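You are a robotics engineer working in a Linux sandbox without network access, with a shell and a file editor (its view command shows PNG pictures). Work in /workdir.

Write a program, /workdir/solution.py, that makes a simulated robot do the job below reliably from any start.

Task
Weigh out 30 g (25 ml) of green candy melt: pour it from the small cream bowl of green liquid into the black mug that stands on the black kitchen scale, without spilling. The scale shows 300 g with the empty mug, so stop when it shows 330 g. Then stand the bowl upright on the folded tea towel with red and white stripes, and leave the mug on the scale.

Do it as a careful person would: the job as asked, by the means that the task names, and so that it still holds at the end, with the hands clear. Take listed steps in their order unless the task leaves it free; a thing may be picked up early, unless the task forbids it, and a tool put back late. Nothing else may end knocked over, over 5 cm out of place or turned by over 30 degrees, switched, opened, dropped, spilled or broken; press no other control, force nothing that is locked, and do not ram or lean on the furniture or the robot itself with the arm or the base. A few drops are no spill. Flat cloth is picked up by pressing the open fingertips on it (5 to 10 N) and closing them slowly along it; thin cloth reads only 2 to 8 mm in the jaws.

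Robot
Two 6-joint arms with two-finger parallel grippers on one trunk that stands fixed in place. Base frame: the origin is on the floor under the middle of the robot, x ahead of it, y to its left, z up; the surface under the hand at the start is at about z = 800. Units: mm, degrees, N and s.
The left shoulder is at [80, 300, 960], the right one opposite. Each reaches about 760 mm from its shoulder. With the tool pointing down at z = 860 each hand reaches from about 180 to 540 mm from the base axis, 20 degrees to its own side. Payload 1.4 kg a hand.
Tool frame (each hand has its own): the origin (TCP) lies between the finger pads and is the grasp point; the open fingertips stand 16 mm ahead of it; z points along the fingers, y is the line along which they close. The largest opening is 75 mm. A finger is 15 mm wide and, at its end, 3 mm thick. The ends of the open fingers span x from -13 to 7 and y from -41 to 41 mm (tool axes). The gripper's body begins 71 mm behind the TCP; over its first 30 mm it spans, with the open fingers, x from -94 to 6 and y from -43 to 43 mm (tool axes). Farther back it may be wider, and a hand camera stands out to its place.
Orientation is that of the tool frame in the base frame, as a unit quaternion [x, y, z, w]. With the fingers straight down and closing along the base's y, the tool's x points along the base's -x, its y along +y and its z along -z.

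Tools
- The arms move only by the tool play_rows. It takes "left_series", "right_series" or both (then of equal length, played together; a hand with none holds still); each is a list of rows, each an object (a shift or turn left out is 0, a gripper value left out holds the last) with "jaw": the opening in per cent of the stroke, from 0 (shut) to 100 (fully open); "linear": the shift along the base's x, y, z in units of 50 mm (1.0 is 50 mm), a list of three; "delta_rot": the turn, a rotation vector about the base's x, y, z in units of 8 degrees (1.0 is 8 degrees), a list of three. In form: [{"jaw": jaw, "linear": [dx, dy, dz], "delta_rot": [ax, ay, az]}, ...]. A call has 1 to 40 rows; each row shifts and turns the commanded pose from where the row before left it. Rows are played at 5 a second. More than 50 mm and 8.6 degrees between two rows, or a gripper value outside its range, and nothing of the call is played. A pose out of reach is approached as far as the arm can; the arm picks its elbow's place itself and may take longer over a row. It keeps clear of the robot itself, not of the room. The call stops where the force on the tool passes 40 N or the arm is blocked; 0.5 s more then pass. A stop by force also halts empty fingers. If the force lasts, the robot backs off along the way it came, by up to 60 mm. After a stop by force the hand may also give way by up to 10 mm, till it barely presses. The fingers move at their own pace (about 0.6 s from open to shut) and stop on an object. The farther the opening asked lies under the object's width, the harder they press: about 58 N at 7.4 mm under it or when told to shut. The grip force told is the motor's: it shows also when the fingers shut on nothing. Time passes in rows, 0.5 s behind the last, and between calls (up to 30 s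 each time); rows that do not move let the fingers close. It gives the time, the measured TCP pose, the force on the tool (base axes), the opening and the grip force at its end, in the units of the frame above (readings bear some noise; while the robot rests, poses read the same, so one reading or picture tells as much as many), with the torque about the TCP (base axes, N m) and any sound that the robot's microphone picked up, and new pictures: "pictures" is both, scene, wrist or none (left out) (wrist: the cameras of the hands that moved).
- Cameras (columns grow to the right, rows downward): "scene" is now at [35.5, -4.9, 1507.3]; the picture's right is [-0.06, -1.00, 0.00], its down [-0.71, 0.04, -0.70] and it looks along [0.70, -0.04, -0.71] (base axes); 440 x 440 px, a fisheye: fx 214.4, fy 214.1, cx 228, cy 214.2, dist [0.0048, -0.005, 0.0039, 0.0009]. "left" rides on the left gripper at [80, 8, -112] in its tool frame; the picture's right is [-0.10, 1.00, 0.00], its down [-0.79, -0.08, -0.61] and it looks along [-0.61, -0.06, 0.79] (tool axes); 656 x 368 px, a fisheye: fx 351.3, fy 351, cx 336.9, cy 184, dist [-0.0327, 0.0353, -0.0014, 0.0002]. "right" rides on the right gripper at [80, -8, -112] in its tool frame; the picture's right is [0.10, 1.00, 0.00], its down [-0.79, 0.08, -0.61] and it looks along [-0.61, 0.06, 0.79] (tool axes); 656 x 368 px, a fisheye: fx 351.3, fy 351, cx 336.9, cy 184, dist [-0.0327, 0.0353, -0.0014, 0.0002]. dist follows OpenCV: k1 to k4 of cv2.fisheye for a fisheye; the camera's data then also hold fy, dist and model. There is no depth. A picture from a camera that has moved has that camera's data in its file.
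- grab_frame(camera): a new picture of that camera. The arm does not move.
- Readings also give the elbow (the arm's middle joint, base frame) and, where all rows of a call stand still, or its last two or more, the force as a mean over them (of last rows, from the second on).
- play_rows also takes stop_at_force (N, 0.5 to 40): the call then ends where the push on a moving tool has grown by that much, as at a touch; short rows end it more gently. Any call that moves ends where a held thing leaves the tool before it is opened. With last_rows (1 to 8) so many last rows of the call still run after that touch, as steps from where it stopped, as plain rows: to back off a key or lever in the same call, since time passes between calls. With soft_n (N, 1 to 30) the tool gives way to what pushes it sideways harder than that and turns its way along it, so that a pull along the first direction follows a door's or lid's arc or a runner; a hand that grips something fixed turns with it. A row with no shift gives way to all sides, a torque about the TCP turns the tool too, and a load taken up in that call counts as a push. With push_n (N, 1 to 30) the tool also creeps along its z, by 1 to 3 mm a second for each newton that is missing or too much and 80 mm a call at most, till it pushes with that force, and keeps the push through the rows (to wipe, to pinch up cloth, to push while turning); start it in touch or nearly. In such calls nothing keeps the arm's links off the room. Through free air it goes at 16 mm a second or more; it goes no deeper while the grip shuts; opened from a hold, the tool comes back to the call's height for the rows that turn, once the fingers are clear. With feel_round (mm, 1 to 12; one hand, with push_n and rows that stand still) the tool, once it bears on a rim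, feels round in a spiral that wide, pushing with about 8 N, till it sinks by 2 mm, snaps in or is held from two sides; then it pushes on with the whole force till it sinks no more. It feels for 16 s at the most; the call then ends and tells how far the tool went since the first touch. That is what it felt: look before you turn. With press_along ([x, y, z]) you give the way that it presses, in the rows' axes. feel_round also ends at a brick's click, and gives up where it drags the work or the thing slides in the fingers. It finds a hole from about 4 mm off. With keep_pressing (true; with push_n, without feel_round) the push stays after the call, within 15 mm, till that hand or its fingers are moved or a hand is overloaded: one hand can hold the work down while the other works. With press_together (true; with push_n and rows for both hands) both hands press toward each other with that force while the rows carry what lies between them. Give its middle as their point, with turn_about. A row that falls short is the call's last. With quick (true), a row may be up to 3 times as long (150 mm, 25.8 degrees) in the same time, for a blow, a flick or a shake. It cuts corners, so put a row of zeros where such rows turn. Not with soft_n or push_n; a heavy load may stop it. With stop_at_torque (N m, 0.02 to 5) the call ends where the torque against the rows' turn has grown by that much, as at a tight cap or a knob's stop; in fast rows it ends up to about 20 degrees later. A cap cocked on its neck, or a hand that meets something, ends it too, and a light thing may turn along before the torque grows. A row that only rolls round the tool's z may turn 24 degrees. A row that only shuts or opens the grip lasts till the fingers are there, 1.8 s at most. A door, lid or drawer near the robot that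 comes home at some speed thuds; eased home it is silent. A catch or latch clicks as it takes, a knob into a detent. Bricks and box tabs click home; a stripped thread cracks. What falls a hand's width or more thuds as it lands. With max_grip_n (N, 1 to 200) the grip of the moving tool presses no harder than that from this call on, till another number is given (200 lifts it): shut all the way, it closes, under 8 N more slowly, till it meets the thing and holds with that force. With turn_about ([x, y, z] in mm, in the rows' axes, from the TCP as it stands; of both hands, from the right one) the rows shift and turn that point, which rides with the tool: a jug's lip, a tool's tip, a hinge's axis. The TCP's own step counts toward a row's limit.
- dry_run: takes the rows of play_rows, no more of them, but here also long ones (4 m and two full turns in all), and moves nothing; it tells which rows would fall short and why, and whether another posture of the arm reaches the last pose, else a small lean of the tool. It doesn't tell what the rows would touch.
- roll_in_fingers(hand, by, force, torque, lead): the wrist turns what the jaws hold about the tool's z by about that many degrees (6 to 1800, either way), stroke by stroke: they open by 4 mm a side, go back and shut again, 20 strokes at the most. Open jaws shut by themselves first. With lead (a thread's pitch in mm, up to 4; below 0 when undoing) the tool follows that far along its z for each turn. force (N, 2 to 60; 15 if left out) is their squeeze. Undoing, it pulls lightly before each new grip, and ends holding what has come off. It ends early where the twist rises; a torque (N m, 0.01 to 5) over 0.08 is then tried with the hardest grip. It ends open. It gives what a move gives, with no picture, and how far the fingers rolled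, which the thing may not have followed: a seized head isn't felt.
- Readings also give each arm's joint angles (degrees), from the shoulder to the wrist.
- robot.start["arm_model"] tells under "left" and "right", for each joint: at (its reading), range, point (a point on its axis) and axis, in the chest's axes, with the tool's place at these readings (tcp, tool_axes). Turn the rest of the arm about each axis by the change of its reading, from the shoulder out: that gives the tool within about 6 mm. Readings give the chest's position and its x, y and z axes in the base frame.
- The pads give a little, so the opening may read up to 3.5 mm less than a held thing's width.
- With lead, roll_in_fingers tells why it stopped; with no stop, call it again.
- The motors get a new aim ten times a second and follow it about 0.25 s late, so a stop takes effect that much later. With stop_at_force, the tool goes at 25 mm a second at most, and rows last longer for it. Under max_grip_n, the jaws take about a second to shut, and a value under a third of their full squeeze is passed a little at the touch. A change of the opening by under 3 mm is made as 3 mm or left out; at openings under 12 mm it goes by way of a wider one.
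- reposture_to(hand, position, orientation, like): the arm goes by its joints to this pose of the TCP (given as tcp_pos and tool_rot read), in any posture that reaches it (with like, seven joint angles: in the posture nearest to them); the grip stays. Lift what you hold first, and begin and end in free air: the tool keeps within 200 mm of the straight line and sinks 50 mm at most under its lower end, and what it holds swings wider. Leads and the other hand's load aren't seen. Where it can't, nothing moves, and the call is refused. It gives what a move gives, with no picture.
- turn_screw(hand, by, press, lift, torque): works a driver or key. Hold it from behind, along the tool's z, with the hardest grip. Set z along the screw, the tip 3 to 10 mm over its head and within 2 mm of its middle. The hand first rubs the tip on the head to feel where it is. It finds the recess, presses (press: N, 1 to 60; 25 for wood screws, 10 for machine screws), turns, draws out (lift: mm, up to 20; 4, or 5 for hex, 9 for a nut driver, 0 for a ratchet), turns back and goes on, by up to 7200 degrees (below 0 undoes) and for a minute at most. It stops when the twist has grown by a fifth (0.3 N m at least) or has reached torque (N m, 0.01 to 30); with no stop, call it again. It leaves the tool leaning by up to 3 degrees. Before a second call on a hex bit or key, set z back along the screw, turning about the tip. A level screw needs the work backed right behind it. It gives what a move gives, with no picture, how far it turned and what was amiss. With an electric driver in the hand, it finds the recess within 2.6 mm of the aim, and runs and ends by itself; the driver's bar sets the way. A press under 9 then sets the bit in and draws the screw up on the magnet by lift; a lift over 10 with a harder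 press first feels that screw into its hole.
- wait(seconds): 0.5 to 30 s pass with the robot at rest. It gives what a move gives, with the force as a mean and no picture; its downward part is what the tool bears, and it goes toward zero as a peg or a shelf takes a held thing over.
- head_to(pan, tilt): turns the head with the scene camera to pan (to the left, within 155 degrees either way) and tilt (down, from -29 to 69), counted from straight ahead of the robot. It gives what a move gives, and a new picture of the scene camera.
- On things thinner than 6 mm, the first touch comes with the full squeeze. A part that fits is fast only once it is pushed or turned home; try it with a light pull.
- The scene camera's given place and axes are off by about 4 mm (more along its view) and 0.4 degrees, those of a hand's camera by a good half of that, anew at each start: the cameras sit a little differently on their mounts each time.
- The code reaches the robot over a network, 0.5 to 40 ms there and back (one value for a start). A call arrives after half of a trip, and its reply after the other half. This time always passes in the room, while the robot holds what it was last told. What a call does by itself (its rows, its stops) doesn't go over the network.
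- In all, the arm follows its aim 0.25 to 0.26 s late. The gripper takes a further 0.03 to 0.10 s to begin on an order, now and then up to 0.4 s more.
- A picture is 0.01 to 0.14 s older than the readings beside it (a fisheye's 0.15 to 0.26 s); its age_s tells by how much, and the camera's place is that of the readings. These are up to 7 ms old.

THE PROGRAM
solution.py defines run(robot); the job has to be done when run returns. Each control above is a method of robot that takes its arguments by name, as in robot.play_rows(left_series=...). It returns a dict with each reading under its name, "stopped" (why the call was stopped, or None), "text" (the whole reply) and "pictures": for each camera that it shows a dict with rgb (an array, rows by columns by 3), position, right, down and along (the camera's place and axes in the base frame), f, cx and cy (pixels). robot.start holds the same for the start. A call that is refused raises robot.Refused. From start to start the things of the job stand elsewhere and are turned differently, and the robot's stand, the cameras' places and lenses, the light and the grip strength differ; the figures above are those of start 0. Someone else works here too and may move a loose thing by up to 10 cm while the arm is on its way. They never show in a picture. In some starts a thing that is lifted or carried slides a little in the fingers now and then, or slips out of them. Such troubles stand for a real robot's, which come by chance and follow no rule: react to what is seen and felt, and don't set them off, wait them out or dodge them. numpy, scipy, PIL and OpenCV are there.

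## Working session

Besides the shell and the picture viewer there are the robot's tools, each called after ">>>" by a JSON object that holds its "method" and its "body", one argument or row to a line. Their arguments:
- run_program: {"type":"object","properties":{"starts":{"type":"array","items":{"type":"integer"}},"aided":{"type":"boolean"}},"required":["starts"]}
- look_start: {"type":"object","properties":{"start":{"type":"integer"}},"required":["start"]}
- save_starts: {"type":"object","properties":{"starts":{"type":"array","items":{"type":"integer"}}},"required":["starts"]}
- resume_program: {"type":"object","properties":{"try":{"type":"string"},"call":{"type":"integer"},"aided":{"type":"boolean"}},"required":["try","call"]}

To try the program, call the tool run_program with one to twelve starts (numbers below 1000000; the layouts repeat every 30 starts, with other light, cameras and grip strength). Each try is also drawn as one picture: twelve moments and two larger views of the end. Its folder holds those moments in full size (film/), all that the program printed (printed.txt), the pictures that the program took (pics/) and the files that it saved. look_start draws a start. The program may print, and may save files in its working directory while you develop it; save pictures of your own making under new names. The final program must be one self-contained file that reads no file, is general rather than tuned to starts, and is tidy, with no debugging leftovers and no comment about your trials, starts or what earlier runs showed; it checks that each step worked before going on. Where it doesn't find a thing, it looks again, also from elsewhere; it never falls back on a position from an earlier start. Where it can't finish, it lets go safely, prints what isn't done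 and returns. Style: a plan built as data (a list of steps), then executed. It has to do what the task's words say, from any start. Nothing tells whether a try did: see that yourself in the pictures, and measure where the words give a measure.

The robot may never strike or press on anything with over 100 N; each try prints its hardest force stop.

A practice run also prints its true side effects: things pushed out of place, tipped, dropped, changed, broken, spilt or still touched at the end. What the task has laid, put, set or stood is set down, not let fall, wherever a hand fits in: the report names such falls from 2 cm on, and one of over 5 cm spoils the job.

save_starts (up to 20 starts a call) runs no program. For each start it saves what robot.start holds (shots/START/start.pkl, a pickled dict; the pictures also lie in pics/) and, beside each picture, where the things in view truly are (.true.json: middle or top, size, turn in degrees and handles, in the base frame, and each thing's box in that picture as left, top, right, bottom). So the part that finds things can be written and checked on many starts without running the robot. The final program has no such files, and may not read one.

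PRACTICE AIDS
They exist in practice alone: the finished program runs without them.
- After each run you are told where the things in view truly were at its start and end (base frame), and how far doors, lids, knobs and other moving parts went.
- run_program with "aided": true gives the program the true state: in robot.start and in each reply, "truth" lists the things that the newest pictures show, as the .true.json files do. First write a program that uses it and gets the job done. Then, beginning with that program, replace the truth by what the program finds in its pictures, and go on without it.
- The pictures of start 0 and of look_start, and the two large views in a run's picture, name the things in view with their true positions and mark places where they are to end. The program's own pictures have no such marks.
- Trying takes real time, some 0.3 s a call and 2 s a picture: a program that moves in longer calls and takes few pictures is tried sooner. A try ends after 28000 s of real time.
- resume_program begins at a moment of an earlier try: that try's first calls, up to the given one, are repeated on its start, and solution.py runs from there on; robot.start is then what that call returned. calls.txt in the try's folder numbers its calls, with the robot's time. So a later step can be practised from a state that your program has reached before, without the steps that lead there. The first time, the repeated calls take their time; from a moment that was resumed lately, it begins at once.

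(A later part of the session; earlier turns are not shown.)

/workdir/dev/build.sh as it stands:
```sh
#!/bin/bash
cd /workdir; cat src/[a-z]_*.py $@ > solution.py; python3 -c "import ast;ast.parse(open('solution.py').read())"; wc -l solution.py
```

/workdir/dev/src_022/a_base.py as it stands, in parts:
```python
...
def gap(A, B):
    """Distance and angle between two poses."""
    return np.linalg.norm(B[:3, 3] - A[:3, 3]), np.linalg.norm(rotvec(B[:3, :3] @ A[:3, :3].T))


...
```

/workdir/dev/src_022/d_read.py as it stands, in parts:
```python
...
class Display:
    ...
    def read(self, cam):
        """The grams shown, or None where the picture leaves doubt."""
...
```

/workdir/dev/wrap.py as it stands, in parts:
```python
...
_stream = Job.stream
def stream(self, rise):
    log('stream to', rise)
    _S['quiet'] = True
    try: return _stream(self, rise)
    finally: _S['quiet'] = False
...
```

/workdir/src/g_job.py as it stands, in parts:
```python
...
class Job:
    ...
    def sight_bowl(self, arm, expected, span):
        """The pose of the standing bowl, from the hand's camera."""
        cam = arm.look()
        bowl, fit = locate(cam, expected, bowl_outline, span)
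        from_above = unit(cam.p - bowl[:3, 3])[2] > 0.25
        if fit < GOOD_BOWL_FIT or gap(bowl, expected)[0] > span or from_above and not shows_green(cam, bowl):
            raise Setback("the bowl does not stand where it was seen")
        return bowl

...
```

>>> {"method": "run_program", "body": {
  "starts": [180,183,184,185,187,188,190]
}}

```text
start 180: the program crashed; ended at 74 s after 38 calls; force stops 0; side effects: melt bowl is still touched; picture: runs/023_start180/film.png
truly, at the start (base frame, mm): small bowl middle [723.0, 9.0, 820.0], turned -175.0 degrees; mug middle [403.0, -168.0, 865.0], turned -90.0 degrees; folded tea towel middle [365.0, 89.0, 808.0], turned -110.0 degrees; right eye of the bomb middle [424.0, 393.0, 866.0], turned -136.0 degrees; left eye of the bomb middle [422.0, 411.0, 866.0], turned -99.0 degrees; chocolate bomb with eyes middle [426.0, 403.0, 833.0], turned -110.0 degrees; paper case of the bomb with eyes middle [425.0, 400.0, 814.0], turned -90.0 degrees; food brush middle [315.0, 400.0, 803.0], turned -90.0 degrees; kitchen scale tare button middle [299.0, -205.0, 819.0], slid to -0.0 (shut 0.0, open 2.0); kitchen scale middle [385.0, -150.0, 809.0], turned -90.0 degrees; round piping nozzle middle [522.0, -394.0, 814.0], turned -4.0 degrees; round-tip piping bag middle [519.0, -488.0, 820.0]; grass piping nozzle middle [601.0, -394.0, 814.0], turned -177.0 degrees; skeleton hand ornament middle [648.0, 218.0, 821.0], turned -90.0 degrees; grass-tip piping bag middle [602.0, -488.0, 821.0]; short flameless candle middle [698.0, -188.0, 875.0], turned -50.0 degrees
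truly, at the end (base frame, mm): small bowl middle [425.0, -124.0, 961.0], turned 128.0 degrees; mug middle [403.0, -168.0, 865.0], turned -90.0 degrees; folded tea towel middle [365.0, 89.0, 808.0], turned -110.0 degrees; kitchen scale tare button middle [299.0, -205.0, 819.0], slid to -0.0 (shut 0.0, open 2.0); kitchen scale middle [385.0, -150.0, 809.0], turned -90.0 degrees; short flameless candle middle [698.0, -188.0, 875.0], turned -50.0 degrees; round piping nozzle middle [522.0, -394.0, 814.0], turned -4.0 degrees; skull stopper middle [806.0, -122.0, 945.0], turned -108.0 degrees; grass piping nozzle middle [601.0, -394.0, 814.0], turned -177.0 degrees; bat stopper middle [809.0, 3.0, 934.0], turned -95.0 degrees; potion bottle middle [806.0, -122.0, 864.0], turned -108.0 degrees; round-tip piping bag middle [519.0, -488.0, 820.0]; string lights middle [761.0, 78.0, 810.0]; potion bottle middle [809.0, 3.0, 858.0], turned -95.0 degrees; candy eye middle [681.0, -398.0, 806.0], turned 40.0 degrees; skeleton hand ornament middle [648.0, 218.0, 821.0], turned -90.0 degrees
truly, parts that move: kitchen scale tare button slides from 0 (shut) to 2 (open) mm: -0 at the start, -0 to -0 on the way, -0 at the end; remote off button slides from 0 (shut) to 2 (open) mm: -0 at the start, -0 to -0 on the way, -0 at the end
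Traceback (most recent call last):
  File "solution.py", line 1413, in run
    failed = execute(plan)
  File "solution.py", line 1402, in execute
    step.action()
    ~~~~~~~~~~~^^
  File "solution.py", line 1303, in pour
    dry = self.stream(WANTED_GRAMS - (2 if missing > 15 else 0), self.flow_tilt + 4 if missing == 1 else FULL_TILT)
TypeError: stream() takes 2 positional arguments but 3 were given

start 183: the program crashed; ended at 76 s after 36 calls; force stops 0; side effects: melt bowl is still touched; picture: runs/023_start183/film.png
truly, at the start (base frame, mm): small bowl middle [691.0, -7.0, 820.0], turned 65.0 degrees; mug middle [403.0, -218.0, 865.0], turned -90.0 degrees; folded tea towel middle [360.0, 101.0, 808.0], turned 162.0 degrees; right eye of the bomb middle [424.0, 343.0, 866.0], turned -136.0 degrees; kitchen scale tare button middle [299.0, -255.0, 819.0], slid to -0.0 (shut 0.0, open 2.0); chocolate bomb with eyes middle [426.0, 353.0, 833.0], turned -110.0 degrees; paper case of the bomb with eyes middle [425.0, 350.0, 814.0], turned -90.0 degrees; food brush middle [315.0, 350.0, 803.0], turned -90.0 degrees; kitchen scale middle [385.0, -200.0, 809.0], turned -90.0 degrees; remote off button middle [566.0, 520.0, 815.0], slid to -0.0 (shut 0.0, open 2.0); skeleton hand ornament middle [648.0, 168.0, 821.0], turned -90.0 degrees; candle remote middle [580.0, 520.0, 807.0], turned -90.0 degrees; remote on button middle [601.0, 520.0, 815.0], slid to -0.0 (shut 0.0, open 2.0); round-tip piping bag middle [519.0, -538.0, 820.0]; grass piping nozzle middle [601.0, -444.0, 814.0], turned -177.0 degrees; soiled paper case middle [660.0, 575.0, 814.0], turned -50.0 degrees
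truly, at the end (base frame, mm): small bowl middle [401.0, -231.0, 949.0], turned 75.0 degrees; mug middle [403.0, -218.0, 865.0], turned -90.0 degrees; folded tea towel middle [360.0, 101.0, 808.0], turned 162.0 degrees; kitchen scale middle [385.0, -200.0, 809.0], turned -90.0 degrees; kitchen scale tare button middle [299.0, -255.0, 819.0], slid to -0.0 (shut 0.0, open 2.0); round piping nozzle middle [522.0, -444.0, 814.0], turned -4.0 degrees; grass piping nozzle middle [601.0, -444.0, 814.0], turned -177.0 degrees; short flameless candle middle [698.0, -238.0, 875.0], turned -50.0 degrees; round-tip piping bag middle [519.0, -538.0, 820.0]; grass-tip piping bag middle [602.0, -538.0, 821.0]; eye dish middle [705.0, -460.0, 807.0], turned -90.0 degrees; skull stopper middle [806.0, -172.0, 945.0], turned -108.0 degrees; potion bottle middle [806.0, -172.0, 864.0], turned -108.0 degrees
truly, parts that move: kitchen scale tare button slides from 0 (shut) to 2 (open) mm: -0 at the start, -0 to -0 on the way, -0 at the end; remote off button slides from 0 (shut) to 2 (open) mm: -0 at the start, -0 to -0 on the way, -0 at the end; remote on button slides from 0 (shut) to 2 (open) mm: -0 at the start, -0 to -0 on the way, -0 at the end
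Traceback (most recent call last):
  File "solution.py", line 1413, in run
    failed = execute(plan)
  File "solution.py", line 1402, in execute
    step.action()
    ~~~~~~~~~~~^^
  File "solution.py", line 1303, in pour
    dry = self.stream(WANTED_GRAMS - (2 if missing > 15 else 0), self.flow_tilt + 4 if missing == 1 else FULL_TILT)
TypeError: stream() takes 2 positional arguments but 3 were given

start 184: the program crashed; ended at 74 s after 38 calls; force stops 0; side effects: melt bowl is still touched; picture: runs/023_start184/film.png
truly, at the start (base frame, mm): small bowl middle [762.0, 140.0, 820.0], turned -115.0 degrees; mug middle [453.0, -68.0, 865.0], turned -90.0 degrees; folded tea towel middle [380.0, 205.0, 808.0], turned 24.0 degrees; round piping nozzle middle [572.0, -294.0, 814.0], turned -4.0 degrees; round-tip piping bag middle [569.0, -388.0, 820.0]; kitchen scale tare button middle [349.0, -105.0, 819.0], slid to -0.0 (shut 0.0, open 2.0); right eye of the bomb middle [474.0, 493.0, 866.0], turned -136.0 degrees; food brush middle [365.0, 500.0, 803.0], turned -90.0 degrees; chocolate bomb with eyes middle [476.0, 503.0, 833.0], turned -110.0 degrees; left eye of the bomb middle [472.0, 511.0, 866.0], turned -99.0 degrees; paper case of the bomb with eyes middle [475.0, 500.0, 814.0], turned -90.0 degrees; kitchen scale middle [435.0, -50.0, 809.0], turned -90.0 degrees; grass piping nozzle middle [651.0, -294.0, 814.0], turned -177.0 degrees; grass-tip piping bag middle [652.0, -388.0, 821.0]; skeleton hand ornament middle [698.0, 318.0, 821.0], turned -90.0 degrees; eye dish middle [755.0, -310.0, 807.0], turned -90.0 degrees
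truly, at the end (base frame, mm): small bowl middle [466.0, -30.0, 960.0], turned -162.0 degrees; mug middle [453.0, -68.0, 865.0], turned -90.0 degrees; folded tea towel middle [380.0, 205.0, 808.0], turned 24.0 degrees; kitchen scale tare button middle [349.0, -105.0, 819.0], slid to -0.0 (shut 0.0, open 2.0); kitchen scale middle [435.0, -50.0, 809.0], turned -90.0 degrees; short flameless candle middle [748.0, -88.0, 875.0], turned -50.0 degrees; skull stopper middle [856.0, -22.0, 945.0], turned -108.0 degrees; grass piping nozzle middle [651.0, -294.0, 814.0], turned -177.0 degrees; bat stopper middle [859.0, 103.0, 934.0], turned -95.0 degrees; potion bottle middle [856.0, -22.0, 864.0], turned -108.0 degrees; round-tip piping bag middle [569.0, -388.0, 820.0]; string lights middle [811.0, 178.0, 810.0]; potion bottle middle [859.0, 103.0, 858.0], turned -95.0 degrees; skeleton hand ornament middle [698.0, 318.0, 821.0], turned -90.0 degrees; lace cloth middle [836.0, 180.0, 800.0], its own corners [[538.0, 580.0, 800.0], [538.0, -220.0, 800.0], [1135.0, -220.0, 800.0], [1135.0, 580.0, 800.0]], 100% lying open; eye dish middle [755.0, -310.0, 807.0], turned -90.0 degrees
truly, parts that move: kitchen scale tare button slides from 0 (shut) to 2 (open) mm: -0 at the start, -0 to -0 on the way, -0 at the end
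Traceback (most recent call last):
  File "solution.py", line 1413, in run
    failed = execute(plan)
  File "solution.py", line 1402, in execute
    step.action()
    ~~~~~~~~~~~^^
  File "solution.py", line 1303, in pour
    dry = self.stream(WANTED_GRAMS - (2 if missing > 15 else 0), self.flow_tilt + 4 if missing == 1 else FULL_TILT)
TypeError: stream() takes 2 positional arguments but 3 were given

start 185: the program crashed; ended at 114 s after 55 calls; force stops 0; side effects: melt bowl is still touched; picture: runs/023_start185/film.png
truly, at the start (base frame, mm): small bowl middle [646.0, -113.0, 820.0], turned -124.0 degrees; mug middle [453.0, -218.0, 865.0], turned -90.0 degrees; folded tea towel middle [380.0, 43.0, 808.0], turned -104.0 degrees; right eye of the bomb middle [474.0, 343.0, 866.0], turned -136.0 degrees; kitchen scale tare button middle [349.0, -255.0, 819.0], slid to -0.0 (shut 0.0, open 2.0); food brush middle [365.0, 350.0, 803.0], turned -90.0 degrees; chocolate bomb with eyes middle [476.0, 353.0, 833.0], turned -110.0 degrees; paper case of the bomb with eyes middle [475.0, 350.0, 814.0], turned -90.0 degrees; kitchen scale middle [435.0, -200.0, 809.0], turned -90.0 degrees; round piping nozzle middle [572.0, -444.0, 814.0], turned -4.0 degrees; round-tip piping bag middle [569.0, -538.0, 820.0]; grass piping nozzle middle [651.0, -444.0, 814.0], turned -177.0 degrees; remote off button middle [616.0, 520.0, 815.0], slid to -0.0 (shut 0.0, open 2.0); candle remote middle [630.0, 520.0, 807.0], turned -90.0 degrees; skeleton hand ornament middle [698.0, 168.0, 821.0], turned -90.0 degrees; remote on button middle [651.0, 520.0, 815.0], slid to -0.0 (shut 0.0, open 2.0)
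truly, at the end (base frame, mm): small bowl middle [480.0, -180.0, 962.0], turned -149.0 degrees; mug middle [453.0, -218.0, 865.0], turned -90.0 degrees; folded tea towel middle [380.0, 43.0, 808.0], turned -104.0 degrees; kitchen scale tare button middle [349.0, -255.0, 819.0], slid to -0.0 (shut 0.0, open 2.0); kitchen scale middle [435.0, -200.0, 809.0], turned -90.0 degrees; short flameless candle middle [748.0, -238.0, 875.0], turned -50.0 degrees; round piping nozzle middle [572.0, -444.0, 814.0], turned -4.0 degrees; skull stopper middle [856.0, -172.0, 945.0], turned -108.0 degrees; grass piping nozzle middle [651.0, -444.0, 814.0], turned -177.0 degrees; bat stopper middle [859.0, -47.0, 934.0], turned -95.0 degrees; potion bottle middle [856.0, -172.0, 864.0], turned -108.0 degrees; round-tip piping bag middle [569.0, -538.0, 820.0]; string lights middle [811.0, 28.0, 810.0]; potion bottle middle [859.0, -47.0, 858.0], turned -95.0 degrees; candy eye middle [731.0, -448.0, 806.0], turned 40.0 degrees; candy eye middle [751.0, -440.0, 806.0], turned -170.0 degrees
truly, parts that move: kitchen scale tare button slides from 0 (shut) to 2 (open) mm: -0 at the start, -0 to -0 on the way, -0 at the end; remote off button slides from 0 (shut) to 2 (open) mm: -0 at the start, -0 to -0 on the way, -0 at the end; remote on button slides from 0 (shut) to 2 (open) mm: -0 at the start, -0 to -0 on the way, -0 at the end
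Could not pick up the bowl: the bowl does not stand where it was seen.
Traceback (most recent call last):
  File "solution.py", line 1413, in run
    failed = execute(plan)
  File "solution.py", line 1402, in execute
    step.action()
    ~~~~~~~~~~~^^
  File "solution.py", line 1303, in pour
    dry = self.stream(WANTED_GRAMS - (2 if missing > 15 else 0), self.flow_tilt + 4 if missing == 1 else FULL_TILT)
TypeError: stream() takes 2 positional arguments but 3 were given

start 187: the program crashed; ended at 73 s after 39 calls; force stops 0; side effects: melt bowl is still touched; picture: runs/023_start187/film.png
truly, at the start (base frame, mm): small bowl middle [765.0, 131.0, 820.0], turned -80.0 degrees; mug middle [453.0, -68.0, 865.0], turned -90.0 degrees; folded tea towel middle [429.0, 288.0, 808.0], turned 16.0 degrees; round piping nozzle middle [572.0, -294.0, 814.0], turned -4.0 degrees; round-tip piping bag middle [569.0, -388.0, 820.0]; right eye of the bomb middle [474.0, 493.0, 866.0], turned -136.0 degrees; kitchen scale tare button middle [349.0, -105.0, 819.0], slid to -0.0 (shut 0.0, open 2.0); food brush middle [365.0, 500.0, 803.0], turned -90.0 degrees; chocolate bomb with eyes middle [476.0, 503.0, 833.0], turned -110.0 degrees; left eye of the bomb middle [472.0, 511.0, 866.0], turned -99.0 degrees; paper case of the bomb with eyes middle [475.0, 500.0, 814.0], turned -90.0 degrees; kitchen scale middle [435.0, -50.0, 809.0], turned -90.0 degrees; grass piping nozzle middle [651.0, -294.0, 814.0], turned -177.0 degrees; grass-tip piping bag middle [652.0, -388.0, 821.0]; skeleton hand ornament middle [698.0, 318.0, 821.0], turned -90.0 degrees; eye dish middle [755.0, -310.0, 807.0], turned -90.0 degrees
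truly, at the end (base frame, mm): small bowl middle [469.0, -27.0, 960.0], turned -132.0 degrees; mug middle [453.0, -68.0, 865.0], turned -90.0 degrees; folded tea towel middle [429.0, 288.0, 808.0], turned 16.0 degrees; kitchen scale tare button middle [349.0, -105.0, 819.0], slid to -0.0 (shut 0.0, open 2.0); kitchen scale middle [435.0, -50.0, 809.0], turned -90.0 degrees; short flameless candle middle [748.0, -88.0, 875.0], turned -50.0 degrees; skull stopper middle [856.0, -22.0, 945.0], turned -108.0 degrees; grass piping nozzle middle [651.0, -294.0, 814.0], turned -177.0 degrees; bat stopper middle [859.0, 103.0, 934.0], turned -95.0 degrees; potion bottle middle [856.0, -22.0, 864.0], turned -108.0 degrees; string lights middle [811.0, 178.0, 810.0]; potion bottle middle [859.0, 103.0, 858.0], turned -95.0 degrees; skeleton hand ornament middle [698.0, 318.0, 821.0], turned -90.0 degrees; lace cloth middle [836.0, 180.0, 800.0], its own corners [[538.0, 580.0, 800.0], [538.0, -220.0, 800.0], [1135.0, -220.0, 800.0], [1135.0, 580.0, 800.0]], 100% lying open; eye dish middle [755.0, -310.0, 807.0], turned -90.0 degrees; grass-tip piping bag middle [652.0, -388.0, 821.0]
truly, parts that move: kitchen scale tare button slides from 0 (shut) to 2 (open) mm: -0 at the start, -0 to -0 on the way, -0 at the end
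Traceback (most recent call last):
  File "solution.py", line 1413, in run
    failed = execute(plan)
  File "solution.py", line 1402, in execute
    step.action()
    ~~~~~~~~~~~^^
  File "solution.py", line 1303, in pour
    dry = self.stream(WANTED_GRAMS - (2 if missing > 15 else 0), self.flow_tilt + 4 if missing == 1 else FULL_TILT)
TypeError: stream() takes 2 positional arguments but 3 were given

start 188: the program crashed; ended at 80 s after 40 calls; force stops 0; side effects: melt bowl is still touched; picture: runs/023_start188/film.png
truly, at the start (base frame, mm): small bowl middle [619.0, -37.0, 820.0], turned -75.0 degrees; mug middle [453.0, -218.0, 865.0], turned -90.0 degrees; folded tea towel middle [413.0, 118.0, 808.0], turned -40.0 degrees; right eye of the bomb middle [474.0, 343.0, 866.0], turned -136.0 degrees; kitchen scale tare button middle [349.0, -255.0, 819.0], slid to -0.0 (shut 0.0, open 2.0); food brush middle [365.0, 350.0, 803.0], turned -90.0 degrees; chocolate bomb with eyes middle [476.0, 353.0, 833.0], turned -110.0 degrees; paper case of the bomb with eyes middle [475.0, 350.0, 814.0], turned -90.0 degrees; kitchen scale middle [435.0, -200.0, 809.0], turned -90.0 degrees; round piping nozzle middle [572.0, -444.0, 814.0], turned -4.0 degrees; round-tip piping bag middle [569.0, -538.0, 820.0]; grass piping nozzle middle [651.0, -444.0, 814.0], turned -177.0 degrees; remote off button middle [616.0, 520.0, 815.0], slid to -0.0 (shut 0.0, open 2.0); candle remote middle [630.0, 520.0, 807.0], turned -90.0 degrees; skeleton hand ornament middle [698.0, 168.0, 821.0], turned -90.0 degrees; remote on button middle [651.0, 520.0, 815.0], slid to -0.0 (shut 0.0, open 2.0)
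truly, at the end (base frame, mm): small bowl middle [463.0, -230.0, 954.0], turned -76.0 degrees; mug middle [453.0, -218.0, 865.0], turned -90.0 degrees; folded tea towel middle [413.0, 118.0, 808.0], turned -40.0 degrees; kitchen scale tare button middle [349.0, -255.0, 819.0], slid to -0.0 (shut 0.0, open 2.0); kitchen scale middle [435.0, -200.0, 809.0], turned -90.0 degrees; round piping nozzle middle [572.0, -444.0, 814.0], turned -4.0 degrees; short flameless candle middle [748.0, -238.0, 875.0], turned -50.0 degrees; grass piping nozzle middle [651.0, -444.0, 814.0], turned -177.0 degrees; round-tip piping bag middle [569.0, -538.0, 820.0]; grass-tip piping bag middle [652.0, -538.0, 821.0]; eye dish middle [755.0, -460.0, 807.0], turned -90.0 degrees; skull stopper middle [856.0, -172.0, 945.0], turned -108.0 degrees; potion bottle middle [856.0, -172.0, 864.0], turned -108.0 degrees
truly, parts that move: kitchen scale tare button slides from 0 (shut) to 2 (open) mm: -0 at the start, -0 to -0 on the way, -0 at the end; remote off button slides from 0 (shut) to 2 (open) mm: -0 at the start, -0 to -0 on the way, -0 at the end; remote on button slides from 0 (shut) to 2 (open) mm: -0 at the start, -0 to -0 on the way, -0 at the end
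Traceback (most recent call last):
  File "solution.py", line 1413, in run
    failed = execute(plan)
  File "solution.py", line 1402, in execute
    step.action()
    ~~~~~~~~~~~^^
  File "solution.py", line 1303, in pour
    dry = self.stream(WANTED_GRAMS - (2 if missing > 15 else 0), self.flow_tilt + 4 if missing == 1 else FULL_TILT)
TypeError: stream() takes 2 positional arguments but 3 were given

start 190: the program crashed; ended at 83 s after 38 calls; force stops 0; side effects: melt bowl is still touched; picture: runs/023_start190/film.png
truly, at the start (base frame, mm): small bowl middle [674.0, -85.0, 820.0], turned -93.0 degrees; mug middle [353.0, -268.0, 865.0], turned -90.0 degrees; folded tea towel middle [280.0, 33.0, 808.0], turned 66.0 degrees; right eye of the bomb middle [374.0, 293.0, 866.0], turned -136.0 degrees; left eye of the bomb middle [372.0, 311.0, 866.0], turned -99.0 degrees; chocolate bomb with eyes middle [376.0, 303.0, 833.0], turned -110.0 degrees; paper case of the bomb with eyes middle [375.0, 300.0, 814.0], turned -90.0 degrees; short flameless candle middle [648.0, -288.0, 875.0], turned -50.0 degrees; food brush middle [265.0, 300.0, 803.0], turned -90.0 degrees; kitchen scale middle [335.0, -250.0, 809.0], turned -90.0 degrees; round piping nozzle middle [472.0, -494.0, 814.0], turned -4.0 degrees; remote off button middle [516.0, 470.0, 815.0], slid to -0.0 (shut 0.0, open 2.0); grass piping nozzle middle [551.0, -494.0, 814.0], turned -177.0 degrees; candle remote middle [530.0, 470.0, 807.0], turned -90.0 degrees; remote on button middle [551.0, 470.0, 815.0], slid to -0.0 (shut 0.0, open 2.0); candy eye middle [631.0, -498.0, 806.0], turned 40.0 degrees
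truly, at the end (base frame, mm): small bowl middle [364.0, -278.0, 960.0], turned -87.0 degrees; mug middle [353.0, -268.0, 865.0], turned -90.0 degrees; folded tea towel middle [280.0, 33.0, 808.0], turned 66.0 degrees; kitchen scale middle [335.0, -250.0, 809.0], turned -90.0 degrees; kitchen scale tare button middle [249.0, -305.0, 819.0], slid to -0.0 (shut 0.0, open 2.0); round piping nozzle middle [472.0, -494.0, 814.0], turned -4.0 degrees; short flameless candle middle [648.0, -288.0, 875.0], turned -50.0 degrees; grass piping nozzle middle [551.0, -494.0, 814.0], turned -177.0 degrees; round-tip piping bag middle [469.0, -588.0, 820.0]; grass-tip piping bag middle [552.0, -588.0, 821.0]; eye dish middle [655.0, -510.0, 807.0], turned -90.0 degrees; skull stopper middle [756.0, -222.0, 945.0], turned -108.0 degrees; potion bottle middle [756.0, -222.0, 864.0], turned -108.0 degrees
truly, parts that move: remote off button slides from 0 (shut) to 2 (open) mm: -0 at the start, -0 to -0 on the way, -0 at the end; remote on button slides from 0 (shut) to 2 (open) mm: -0 at the start, -0 to -0 on the way, -0 at the end; kitchen scale tare button slides from 0 (shut) to 2 (open) mm: -0 at the start, -0 to -0 on the way, -0 at the end
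Traceback (most recent call last):
  File "solution.py", line 1413, in run
    failed = execute(plan)
  File "solution.py", line 1402, in execute
    step.action()
    ~~~~~~~~~~~^^
  File "solution.py", line 1303, in pour
    dry = self.stream(WANTED_GRAMS - (2 if missing > 15 else 0), self.flow_tilt + 4 if missing == 1 else FULL_TILT)
TypeError: stream() takes 2 positional arguments but 3 were given
```

```bash
cd /workdir; python3 - <<'E'
s=open('dev/wrap.py').read()
s=s.replace("def stream(self, rise):","def stream(self, rise, *a):").replace("return _stream(self, rise)","return _stream(self, rise, *a)")
open('dev/wrap.py','w').write(s)
E
dev/build.sh dev/wrap.py; head -40 runs/023_start185/log.txt | cut -c1-200; cat dev/v3.py
```

```text
1483 solution.py
2 swing left p [300.6 399.9 999.8] lag [-0.6  0.1  0.2] q4 105 w 75.0 F [2.9, 0.6, 1.4]
4 swing right p [ 301.  -399.9  999.5] lag [-1.  -0.1  0.5] q4 105 w 75.0 F [1.0, 1.2, -1.5]
5 survey bowl [ 642. -106.  839.] mug [ 454. -194.  913.] towel [372.3  44.7 817. ] scale [ 436. -198.  818.] [[915.0, 76.0, 983.0, 38.0], [758.0, -233.0, 948.0, 38.0]]
grasp left 54 20
6 swing left p [542.6   5.5 994.1] lag [ 1.7 -2.9 -4.1] q4 43 w 75.0 F [-5.5, 3.7, -1.8]
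9 bowl 45 fit 0.50 at [ 646.6 -107.8  841.7] d [ 4.6 -1.8  2.7] tilt [2.1 0.9] [ 645.9 -108.1  822.2] []
10 nudge left p [643.8 -68.1 866.7] lag [-0.7 -2.7 -5.6] q4 49 w 33.8 F [-9.5, 6.3, 0.8]
12 bowl 20 fit 0.54 at [ 645.1 -115.5  842.7] d [-1.5 -7.7  1. ] tilt [1.5 2.2] [ 644.6 -116.2  823.3] []
13 nudge left p [654.8 -83.1 841. ] lag [-1.1 -0.9 -7.9] q4 42 w 33.8 F [-4.6, 3.6, 2.0]
15 bowl 12 fit 0.65 at [ 653.8 -124.2  842.1] d [ 8.7 -8.7 -0.7] tilt [0.7 1.2] [ 653.5 -124.6  822.6] []
## Could not pick up the bowl: the bowl does not stand where it was seen.
17 swing left p [303.2 401.7 999.5] lag [-3.2 -1.7  0.5] q4 105 w 33.8 F [4.3, 0.8, 2.3]
18 set_jaws left p [302.9 401.6 999.3] lag [-2.9 -1.6  0.7] q4 106 w 74.8 F [3.1, 0.5, 0.5]
19 survey bowl [ 640. -108.  839.] mug [ 454. -196.  913.] towel [371.2  43.8 817. ] scale [ 436. -198.  818.] [[915.0, 74.0, 983.0, 38.0], [755.0, -234.0, 949.0, 38.0]]
grasp left 54 30
20 swing left p [535.1   3.9 993. ] lag [ 1.5 -2.  -3. ] q4 47 w 74.8 F [-2.9, 2.2, -0.9]
23 bowl 45 fit 0.55 at [ 647.4 -107.9  842.5] d [7.4 0.1 3.5] tilt [1.5 0.9] [ 646.9 -108.2  823. ] []
24 nudge left p [639.5 -65.5 866.3] lag [ 1.4  0.4 -6.3] q4 49 w 34.0 F [-8.0, 5.0, 0.3]
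26 bowl 20 fit 0.57 at [ 649.2 -113.1  842.4] d [ 1.8 -5.1 -0.1] tilt [1.6 2.3] [ 648.7 -113.8  822.9] []
27 nudge left p [651.7 -79.5 835.9] lag [-3.1 -1.3 -7.5] q4 39 w 34.0 F [-7.2, 5.2, 1.0]
29 bowl 12 fit 0.66 at [ 653.  -121.1  842. ] d [ 3.8 -8.  -0.3] tilt [-0.4  0.5] [ 653.1 -121.2  822.6] []
30 trim left p [646.4 -84.6 832.4] lag [-1.5 -0.7 -4.8] q4 39 w 34.0 F [-14.5, 10.1, 0.9]
32 bowl 12 fit 0.79 at [ 655.6 -120.9  840.6] d [ 2.6  0.1 -1.5] tilt [1.9 0.7] [ 654.9 -121.2  821.1] []
33 nudge left p [657.1 -85.9 835.3] lag [ -2.8   0.2 -10.6] q4 20 w 34.0 F [-1.1, 2.3, 2.1]
35 bowl 12 fit 0.64 at [ 652.5 -120.7  842.1] d [-3.1  0.3  1.6] tilt [-0.4  1.7] [ 652.7 -121.3  822.6] []
36 set_jaws left p [657.7 -86.7 832.3] lag [-3.4  1.  -7.6] q4 19 w 6.6 F [0.2, 0.1, 1.3]
38 t76 HELD fit 0.65 w 6.6 depth 23.5 lean 49.1 slope 18.0 tilt 4.9 d [ 6.2 -3.   2. ] []
41 t81 HELD fit 0.63 w 6.5 depth 22.6 lean 52.0 slope 17.9 tilt 3.6 d [ 1.3 -1.2 -0.6] []
42 t86.2 carry tilt 0.0/3.1 err [ -2.7   1.8 -20. ] sag [ 1.7 -1.3 19.2] w 6.5 q4 28
43 t89.4 carry tilt 0.0/2.9 err [ 4.1  1.3 -2.3] sag [-0.4 -2.4 20.4] w 6.5 q4 61
44 t91.2 carry tilt 3.0/4.4 err [-2.2  0.7 -1.6] sag [ 1.3 -3.1 21.1] w 6.5 q4 68
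45 t92.5 carry tilt 3.0/4.2 err [-1.   0.4  5.1] sag [ 2.1 -3.5 17.8] w 6.5 q4 70
47 t94 HELD fit 0.60 w 6.5 depth 20.5 lean 53.7 slope 18.3 tilt 5.6 d [ 2.2 -2.1 -2.4] []
47 mug_ 42 fit 0.75 at [ 458.8 -207.7  917.2] d [  4.8 -11.7   4.2] tilt [2.3 0.7]  []
47 way back 15
48 t98.5 carry tilt 3.0/3.5 err [1.2 1.5 7.1] sag [ 1.3 -4.4 13.2] w 6.5 q4 48
49 swing right p [ 325.3 -255.6  932.4] lag [-0.3  1.9  0.1] q4 132 w 75.0 F [-2.6, 0.8, 0.0]
51 -> 300
53 -> 300
53 way back 15
exec(open('/workdir/dev/u2.py').read())
ims=[]
for a in sys.argv[1:]:
    run,name=a.split(':'); d=loadfit(run,name); o=globals()[d['outline']]
    ims.append(draw_fit(d['cam'],d['M'],o,half=(115,85) ,z=2,text='%s %.2f'%(a,d['s'])))
    ims.append(draw_fit(d['cam'],d['M'],lambda e:[],half=(115,85) ,z=2))
sheet(ims,2,1.0,gamma=0.8)
```

```bash
cd /workdir; python3 - <<'E'
p='src/g_job.py'; s=open(p).read()
a="gap(bowl, expected)[0] > span or"
assert s.count(a)==1
s=s.replace(a,"gap(bowl, expected)[0] > span + 6 or")
open(p,'w').write(s)
E
dev/build.sh dev/wrap.py
```

```text
1483 solution.py
```

>>> {"method": "run_program", "body": {
  "starts": [210,213,214,215,217,218,220]
}}

```text
start 210: the program ran to its end; ended at 242 s after 218 calls; force stops 0; side effects: none; picture: runs/024_start210/film.png
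truly, at the start (base frame, mm): small bowl middle [723.0, 9.0, 820.0], turned -175.0 degrees; mug middle [403.0, -168.0, 865.0], turned -90.0 degrees; folded tea towel middle [365.0, 89.0, 808.0], turned -110.0 degrees; right eye of the bomb middle [424.0, 393.0, 866.0], turned -136.0 degrees; left eye of the bomb middle [422.0, 411.0, 866.0], turned -99.0 degrees; chocolate bomb with eyes middle [426.0, 403.0, 833.0], turned -110.0 degrees; paper case of the bomb with eyes middle [425.0, 400.0, 814.0], turned -90.0 degrees; food brush middle [315.0, 400.0, 803.0], turned -90.0 degrees; kitchen scale tare button middle [299.0, -205.0, 819.0], slid to -0.0 (shut 0.0, open 2.0); kitchen scale middle [385.0, -150.0, 809.0], turned -90.0 degrees; round piping nozzle middle [522.0, -394.0, 814.0], turned -4.0 degrees; round-tip piping bag middle [519.0, -488.0, 820.0]; grass piping nozzle middle [601.0, -394.0, 814.0], turned -177.0 degrees; skeleton hand ornament middle [648.0, 218.0, 821.0], turned -90.0 degrees; grass-tip piping bag middle [602.0, -488.0, 821.0]; short flameless candle middle [698.0, -188.0, 875.0], turned -50.0 degrees
truly, at the end (base frame, mm): small bowl middle [364.0, 95.0, 836.0], turned 140.0 degrees; mug middle [403.0, -168.0, 865.0], turned -90.0 degrees; folded tea towel middle [365.0, 89.0, 808.0], turned -110.0 degrees; food brush middle [315.0, 400.0, 803.0], turned -90.0 degrees; chocolate bomb with eyes middle [426.0, 403.0, 833.0], turned -110.0 degrees; paper case of the bomb with eyes middle [425.0, 400.0, 814.0], turned -90.0 degrees; kitchen scale tare button middle [299.0, -205.0, 819.0], slid to -0.0 (shut 0.0, open 2.0); round piping nozzle middle [522.0, -394.0, 814.0], turned -4.0 degrees; round-tip piping bag middle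 [519.0, -488.0, 820.0]; kitchen scale middle [385.0, -150.0, 809.0], turned -90.0 degrees; grass piping nozzle middle [601.0, -394.0, 814.0], turned -177.0 degrees; grass-tip piping bag middle [602.0, -488.0, 821.0]; candle remote middle [580.0, 570.0, 807.0], turned -90.0 degrees; skeleton hand ornament middle [648.0, 218.0, 821.0], turned -90.0 degrees
truly, parts that move: kitchen scale tare button slides from 0 (shut) to 2 (open) mm: -0 at the start, -0 to -0 on the way, -0 at the end; remote off button slides from 0 (shut) to 2 (open) mm: -0 at the start, -0 to -0 on the way, -0 at the end
Done: the scale shows 331 g and the bowl stands on the towel.

start 213: the program ran to its end; ended at 247 s after 241 calls; force stops 0; side effects: none; picture: runs/024_start213/film.png
truly, at the start (base frame, mm): small bowl middle [691.0, -7.0, 820.0], turned 65.0 degrees; mug middle [403.0, -218.0, 865.0], turned -90.0 degrees; folded tea towel middle [360.0, 101.0, 808.0], turned 162.0 degrees; right eye of the bomb middle [424.0, 343.0, 866.0], turned -136.0 degrees; kitchen scale tare button middle [299.0, -255.0, 819.0], slid to -0.0 (shut 0.0, open 2.0); chocolate bomb with eyes middle [426.0, 353.0, 833.0], turned -110.0 degrees; paper case of the bomb with eyes middle [425.0, 350.0, 814.0], turned -90.0 degrees; food brush middle [315.0, 350.0, 803.0], turned -90.0 degrees; kitchen scale middle [385.0, -200.0, 809.0], turned -90.0 degrees; remote off button middle [566.0, 520.0, 815.0], slid to -0.0 (shut 0.0, open 2.0); skeleton hand ornament middle [648.0, 168.0, 821.0], turned -90.0 degrees; candle remote middle [580.0, 520.0, 807.0], turned -90.0 degrees; remote on button middle [601.0, 520.0, 815.0], slid to -0.0 (shut 0.0, open 2.0);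 round-tip piping bag middle [519.0, -538.0, 820.0]; grass piping nozzle middle [601.0, -444.0, 814.0], turned -177.0 degrees; soiled paper case middle [660.0, 575.0, 814.0], turned -50.0 degrees
truly, at the end (base frame, mm): small bowl middle [355.0, 102.0, 836.0], turned 110.0 degrees; mug middle [403.0, -218.0, 865.0], turned -90.0 degrees; folded tea towel middle [360.0, 101.0, 808.0], turned 162.0 degrees; food brush middle [315.0, 350.0, 803.0], turned -90.0 degrees; chocolate bomb with eyes middle [426.0, 353.0, 833.0], turned -110.0 degrees; paper case of the bomb with eyes middle [425.0, 350.0, 814.0], turned -90.0 degrees; kitchen scale tare button middle [299.0, -255.0, 819.0], slid to -0.0 (shut 0.0, open 2.0); kitchen scale middle [385.0, -200.0, 809.0], turned -90.0 degrees; round piping nozzle middle [522.0, -444.0, 814.0], turned -4.0 degrees; round-tip piping bag middle [519.0, -538.0, 820.0]; grass piping nozzle middle [601.0, -444.0, 814.0], turned -177.0 degrees; candle remote middle [580.0, 520.0, 807.0], turned -90.0 degrees; grass-tip piping bag middle [602.0, -538.0, 821.0]; soiled paper case middle [660.0, 575.0, 814.0], turned -50.0 degrees; short flameless candle middle [698.0, -238.0, 875.0], turned -50.0 degrees; skeleton hand ornament middle [648.0, 168.0, 821.0], turned -90.0 degrees
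truly, parts that move: kitchen scale tare button slides from 0 (shut) to 2 (open) mm: -0 at the start, -0 to -0 on the way, -0 at the end; remote off button slides from 0 (shut) to 2 (open) mm: -0 at the start, -0 to -0 on the way, -0 at the end; remote on button slides from 0 (shut) to 2 (open) mm: -0 at the start, -0 to -0 on the way, -0 at the end
Done: the scale shows 329 g and the bowl stands on the towel.

start 214: the program ran to its end; ended at 228 s after 234 calls; force stops 0; side effects: none; picture: runs/024_start214/film.png
truly, at the start (base frame, mm): small bowl middle [762.0, 140.0, 820.0], turned -115.0 degrees; mug middle [453.0, -68.0, 865.0], turned -90.0 degrees; folded tea towel middle [380.0, 205.0, 808.0], turned 24.0 degrees; round piping nozzle middle [572.0, -294.0, 814.0], turned -4.0 degrees; round-tip piping bag middle [569.0, -388.0, 820.0]; kitchen scale tare button middle [349.0, -105.0, 819.0], slid to -0.0 (shut 0.0, open 2.0); right eye of the bomb middle [474.0, 493.0, 866.0], turned -136.0 degrees; food brush middle [365.0, 500.0, 803.0], turned -90.0 degrees; chocolate bomb with eyes middle [476.0, 503.0, 833.0], turned -110.0 degrees; left eye of the bomb middle [472.0, 511.0, 866.0], turned -99.0 degrees; paper case of the bomb with eyes middle [475.0, 500.0, 814.0], turned -90.0 degrees; kitchen scale middle [435.0, -50.0, 809.0], turned -90.0 degrees; grass piping nozzle middle [651.0, -294.0, 814.0], turned -177.0 degrees; grass-tip piping bag middle [652.0, -388.0, 821.0]; skeleton hand ornament middle [698.0, 318.0, 821.0], turned -90.0 degrees; eye dish middle [755.0, -310.0, 807.0], turned -90.0 degrees
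truly, at the end (base frame, mm): small bowl middle [373.0, 199.0, 836.0], turned 177.0 degrees; mug middle [453.0, -68.0, 865.0], turned -90.0 degrees; folded tea towel middle [380.0, 205.0, 808.0], turned 24.0 degrees; food brush middle [365.0, 500.0, 803.0], turned -90.0 degrees; chocolate bomb with eyes middle [476.0, 503.0, 833.0], turned -110.0 degrees; paper case of the bomb with eyes middle [475.0, 500.0, 814.0], turned -90.0 degrees; round-tip piping bag middle [569.0, -388.0, 820.0]; round piping nozzle middle [572.0, -294.0, 814.0], turned -4.0 degrees; kitchen scale tare button middle [349.0, -105.0, 819.0], slid to -0.0 (shut 0.0, open 2.0); grass-tip piping bag middle [652.0, -388.0, 821.0]; grass piping nozzle middle [651.0, -294.0, 814.0], turned -177.0 degrees; kitchen scale middle [435.0, -50.0, 809.0], turned -90.0 degrees; teaspoon middle [630.0, -570.0, 807.0], turned 0.0 degrees; skeleton hand ornament middle [698.0, 318.0, 821.0], turned -90.0 degrees
truly, parts that move: kitchen scale tare button slides from 0 (shut) to 2 (open) mm: -0 at the start, -0 to -0 on the way, -0 at the end
Done: the scale shows 330 g and the bowl stands on the towel.

start 215: the program ran to its end; ended at 242 s after 249 calls; force stops 0; side effects: none; picture: runs/024_start215/film.png
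truly, at the start (base frame, mm): small bowl middle [646.0, -113.0, 820.0], turned -124.0 degrees; mug middle [453.0, -218.0, 865.0], turned -90.0 degrees; folded tea towel middle [380.0, 43.0, 808.0], turned -104.0 degrees; right eye of the bomb middle [474.0, 343.0, 866.0], turned -136.0 degrees; kitchen scale tare button middle [349.0, -255.0, 819.0], slid to -0.0 (shut 0.0, open 2.0); food brush middle [365.0, 350.0, 803.0], turned -90.0 degrees; chocolate bomb with eyes middle [476.0, 353.0, 833.0], turned -110.0 degrees; paper case of the bomb with eyes middle [475.0, 350.0, 814.0], turned -90.0 degrees; kitchen scale middle [435.0, -200.0, 809.0], turned -90.0 degrees; round piping nozzle middle [572.0, -444.0, 814.0], turned -4.0 degrees; round-tip piping bag middle [569.0, -538.0, 820.0]; grass piping nozzle middle [651.0, -444.0, 814.0], turned -177.0 degrees; remote off button middle [616.0, 520.0, 815.0], slid to -0.0 (shut 0.0, open 2.0); candle remote middle [630.0, 520.0, 807.0], turned -90.0 degrees; skeleton hand ornament middle [698.0, 168.0, 821.0], turned -90.0 degrees; remote on button middle [651.0, 520.0, 815.0], slid to -0.0 (shut 0.0, open 2.0)
truly, at the end (base frame, mm): small bowl middle [372.0, 38.0, 836.0], turned -99.0 degrees; mug middle [453.0, -218.0, 865.0], turned -90.0 degrees; folded tea towel middle [380.0, 43.0, 808.0], turned -104.0 degrees; food brush middle [365.0, 350.0, 803.0], turned -90.0 degrees; kitchen scale tare button middle [349.0, -255.0, 819.0], slid to -0.0 (shut 0.0, open 2.0); chocolate bomb with eyes middle [476.0, 353.0, 833.0], turned -110.0 degrees; paper case of the bomb with eyes middle [475.0, 350.0, 814.0], turned -90.0 degrees; kitchen scale middle [435.0, -200.0, 809.0], turned -90.0 degrees;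 round piping nozzle middle [572.0, -444.0, 814.0], turned -4.0 degrees; round-tip piping bag middle [569.0, -538.0, 820.0]; grass piping nozzle middle [651.0, -444.0, 814.0], turned -177.0 degrees; candle remote middle [630.0, 520.0, 807.0], turned -90.0 degrees; grass-tip piping bag middle [652.0, -538.0, 821.0]; sponge middle [595.0, 670.0, 816.0]
truly, parts that move: kitchen scale tare button slides from 0 (shut) to 2 (open) mm: -0 at the start, -0 to -0 on the way, -0 at the end; remote off button slides from 0 (shut) to 2 (open) mm: -0 at the start, -0 to -0 on the way, -0 at the end; remote on button slides from 0 (shut) to 2 (open) mm: -0 at the start, -0 to -0 on the way, -0 at the end
Done: the scale shows 330 g and the bowl stands on the towel.

start 217: the program ran to its end; ended at 230 s after 212 calls; force stops 0; side effects: none; picture: runs/024_start217/film.png
truly, at the start (base frame, mm): small bowl middle [765.0, 131.0, 820.0], turned -80.0 degrees; mug middle [453.0, -68.0, 865.0], turned -90.0 degrees; folded tea towel middle [429.0, 288.0, 808.0], turned 16.0 degrees; round piping nozzle middle [572.0, -294.0, 814.0], turned -4.0 degrees; round-tip piping bag middle [569.0, -388.0, 820.0]; right eye of the bomb middle [474.0, 493.0, 866.0], turned -136.0 degrees; food brush middle [365.0, 500.0, 803.0], turned -90.0 degrees; kitchen scale tare button middle [349.0, -105.0, 819.0], slid to -0.0 (shut 0.0, open 2.0); chocolate bomb with eyes middle [476.0, 503.0, 833.0], turned -110.0 degrees; left eye of the bomb middle [472.0, 511.0, 866.0], turned -99.0 degrees; paper case of the bomb with eyes middle [475.0, 500.0, 814.0], turned -90.0 degrees; kitchen scale middle [435.0, -50.0, 809.0], turned -90.0 degrees; grass piping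 nozzle middle [651.0, -294.0, 814.0], turned -177.0 degrees; grass-tip piping bag middle [652.0, -388.0, 821.0]; skeleton hand ornament middle [698.0, 318.0, 821.0], turned -90.0 degrees; eye dish middle [755.0, -310.0, 807.0], turned -90.0 degrees
truly, at the end (base frame, mm): small bowl middle [426.0, 284.0, 836.0], turned -64.0 degrees; mug middle [453.0, -68.0, 865.0], turned -90.0 degrees; folded tea towel middle [429.0, 288.0, 808.0], turned 16.0 degrees; food brush middle [365.0, 500.0, 803.0], turned -90.0 degrees; right eye of the bomb middle [474.0, 493.0, 866.0], turned -136.0 degrees; left eye of the bomb middle [472.0, 511.0, 866.0], turned -99.0 degrees; chocolate bomb with eyes middle [476.0, 503.0, 833.0], turned -110.0 degrees; paper case of the bomb with eyes middle [475.0, 500.0, 814.0], turned -90.0 degrees; round-tip piping bag middle [569.0, -388.0, 820.0]; round piping nozzle middle [572.0, -294.0, 814.0], turned -4.0 degrees; kitchen scale tare button middle [349.0, -105.0, 819.0], slid to -0.0 (shut 0.0, open 2.0); grass-tip piping bag middle [652.0, -388.0, 821.0]; grass piping nozzle middle [651.0, -294.0, 814.0], turned -177.0 degrees; kitchen scale middle [435.0, -50.0, 809.0], turned -90.0 degrees; teaspoon middle [630.0, -570.0, 807.0], turned 0.0 degrees; skeleton hand ornament middle [698.0, 318.0, 821.0], turned -90.0 degrees
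truly, parts that move: kitchen scale tare button slides from 0 (shut) to 2 (open) mm: -0 at the start, -0 to -0 on the way, -0 at the end; remote off button slides from 0 (shut) to 2 (open) mm: -0 at the start, -0 to -0 on the way, -0 at the end; remote on button slides from 0 (shut) to 2 (open) mm: -0 at the start, -0 to -0 on the way, -0 at the end
Could not stand the bowl on the towel: the towel does not lie where it was seen.
Could not stand the bowl on the towel: the towel does not lie where it was seen.
Done: the scale shows 330 g and the bowl stands on the towel.

start 218: the program ran to its end; ended at 198 s after 184 calls; force stops 0; side effects: none; picture: runs/024_start218/film.png
truly, at the start (base frame, mm): small bowl middle [619.0, -37.0, 820.0], turned -75.0 degrees; mug middle [453.0, -218.0, 865.0], turned -90.0 degrees; folded tea towel middle [413.0, 118.0, 808.0], turned -40.0 degrees; right eye of the bomb middle [474.0, 343.0, 866.0], turned -136.0 degrees; kitchen scale tare button middle [349.0, -255.0, 819.0], slid to -0.0 (shut 0.0, open 2.0); food brush middle [365.0, 350.0, 803.0], turned -90.0 degrees; chocolate bomb with eyes middle [476.0, 353.0, 833.0], turned -110.0 degrees; paper case of the bomb with eyes middle [475.0, 350.0, 814.0], turned -90.0 degrees; kitchen scale middle [435.0, -200.0, 809.0], turned -90.0 degrees; round piping nozzle middle [572.0, -444.0, 814.0], turned -4.0 degrees; round-tip piping bag middle [569.0, -538.0, 820.0]; grass piping nozzle middle [651.0, -444.0, 814.0], turned -177.0 degrees; remote off button middle [616.0, 520.0, 815.0], slid to -0.0 (shut 0.0, open 2.0); candle remote middle [630.0, 520.0, 807.0], turned -90.0 degrees; skeleton hand ornament middle [698.0, 168.0, 821.0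], turned -90.0 degrees; remote on button middle [651.0, 520.0, 815.0], slid to -0.0 (shut 0.0, open 2.0)
truly, at the end (base frame, mm): small bowl middle [410.0, 115.0, 836.0], turned -35.0 degrees; mug middle [453.0, -218.0, 865.0], turned -90.0 degrees; folded tea towel middle [413.0, 118.0, 808.0], turned -40.0 degrees; food brush middle [365.0, 350.0, 803.0], turned -90.0 degrees; left eye of the bomb middle [472.0, 361.0, 866.0], turned -99.0 degrees; right eye of the bomb middle [474.0, 343.0, 866.0], turned -136.0 degrees; kitchen scale tare button middle [349.0, -255.0, 819.0], slid to -0.0 (shut 0.0, open 2.0); chocolate bomb with eyes middle [476.0, 353.0, 833.0], turned -110.0 degrees; paper case of the bomb with eyes middle [475.0, 350.0, 814.0], turned -90.0 degrees; kitchen scale middle [435.0, -200.0, 809.0], turned -90.0 degrees; round piping nozzle middle [572.0, -444.0, 814.0], turned -4.0 degrees; round-tip piping bag middle [569.0, -538.0, 820.0]; remote off button middle [616.0, 520.0, 815.0], slid to -0.0 (shut 0.0, open 2.0); grass piping nozzle middle [651.0, -444.0, 814.0], turned -177.0 degrees; candle remote middle [630.0, 520.0, 807.0], turned -90.0 degrees; remote on button middle [651.0, 520.0, 815.0], slid to -0.0 (shut 0.0, open 2.0)
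truly, parts that move: kitchen scale tare button slides from 0 (shut) to 2 (open) mm: -0 at the start, -0 to -0 on the way, -0 at the end; remote off button slides from 0 (shut) to 2 (open) mm: -0 at the start, -0 to -0 on the way, -0 at the end; remote on button slides from 0 (shut) to 2 (open) mm: -0 at the start, -0 to -0 on the way, -0 at the end
Done: the scale shows 330 g and the bowl stands on the towel.

start 220: the program ran to its end; ended at 214 s after 192 calls; force stops 0; side effects: none; picture: runs/024_start220/film.png
truly, at the start (base frame, mm): small bowl middle [674.0, -85.0, 820.0], turned -93.0 degrees; mug middle [353.0, -268.0, 865.0], turned -90.0 degrees; folded tea towel middle [280.0, 33.0, 808.0], turned 66.0 degrees; right eye of the bomb middle [374.0, 293.0, 866.0], turned -136.0 degrees; left eye of the bomb middle [372.0, 311.0, 866.0], turned -99.0 degrees; chocolate bomb with eyes middle [376.0, 303.0, 833.0], turned -110.0 degrees; paper case of the bomb with eyes middle [375.0, 300.0, 814.0], turned -90.0 degrees; short flameless candle middle [648.0, -288.0, 875.0], turned -50.0 degrees; food brush middle [265.0, 300.0, 803.0], turned -90.0 degrees; kitchen scale middle [335.0, -250.0, 809.0], turned -90.0 degrees; round piping nozzle middle [472.0, -494.0, 814.0], turned -4.0 degrees; grass piping nozzle middle [551.0, -494.0, 814.0], turned -177.0 degrees; remote off button middle [516.0, 470.0, 815.0], slid to -0.0 (shut 0.0, open 2.0); candle remote middle [530.0, 470.0, 807.0], turned -90.0 degrees; remote on button middle [551.0, 470.0, 815.0], slid to -0.0 (shut 0.0, open 2.0); candy eye middle [631.0, -498.0, 806.0], turned 40.0 degrees
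truly, at the end (base frame, mm): small bowl middle [286.0, 33.0, 836.0], turned -36.0 degrees; mug middle [353.0, -268.0, 865.0], turned -90.0 degrees; folded tea towel middle [280.0, 33.0, 808.0], turned 66.0 degrees; left eye of the bomb middle [372.0, 311.0, 866.0], turned -99.0 degrees; right eye of the bomb middle [374.0, 293.0, 866.0], turned -136.0 degrees; kitchen scale tare button middle [249.0, -305.0, 819.0], slid to -0.0 (shut 0.0, open 2.0); chocolate bomb with eyes middle [376.0, 303.0, 833.0], turned -110.0 degrees; paper case of the bomb with eyes middle [375.0, 300.0, 814.0], turned -90.0 degrees; food brush middle [265.0, 300.0, 803.0], turned -90.0 degrees; kitchen scale middle [335.0, -250.0, 809.0], turned -90.0 degrees; round piping nozzle middle [472.0, -494.0, 814.0], turned -4.0 degrees; remote off button middle [516.0, 470.0, 815.0], slid to -0.0 (shut 0.0, open 2.0); candle remote middle [530.0, 470.0, 807.0], turned -90.0 degrees; round-tip piping bag middle [469.0, -588.0, 820.0]; remote on button middle [551.0, 470.0, 815.0], slid to -0.0 (shut 0.0, open 2.0); grass piping nozzle middle [551.0, -494.0, 814.0], turned -177.0 degrees
truly, parts that move: remote off button slides from 0 (shut) to 2 (open) mm: -0 at the start, -0 to -0 on the way, -0 at the end; remote on button slides from 0 (shut) to 2 (open) mm: -0 at the start, -0 to -0 on the way, -0 at the end; kitchen scale tare button slides from 0 (shut) to 2 (open) mm: -0 at the start, -0 to -0 on the way, -0 at the end
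Done: the scale shows 330 g and the bowl stands on the towel.
```

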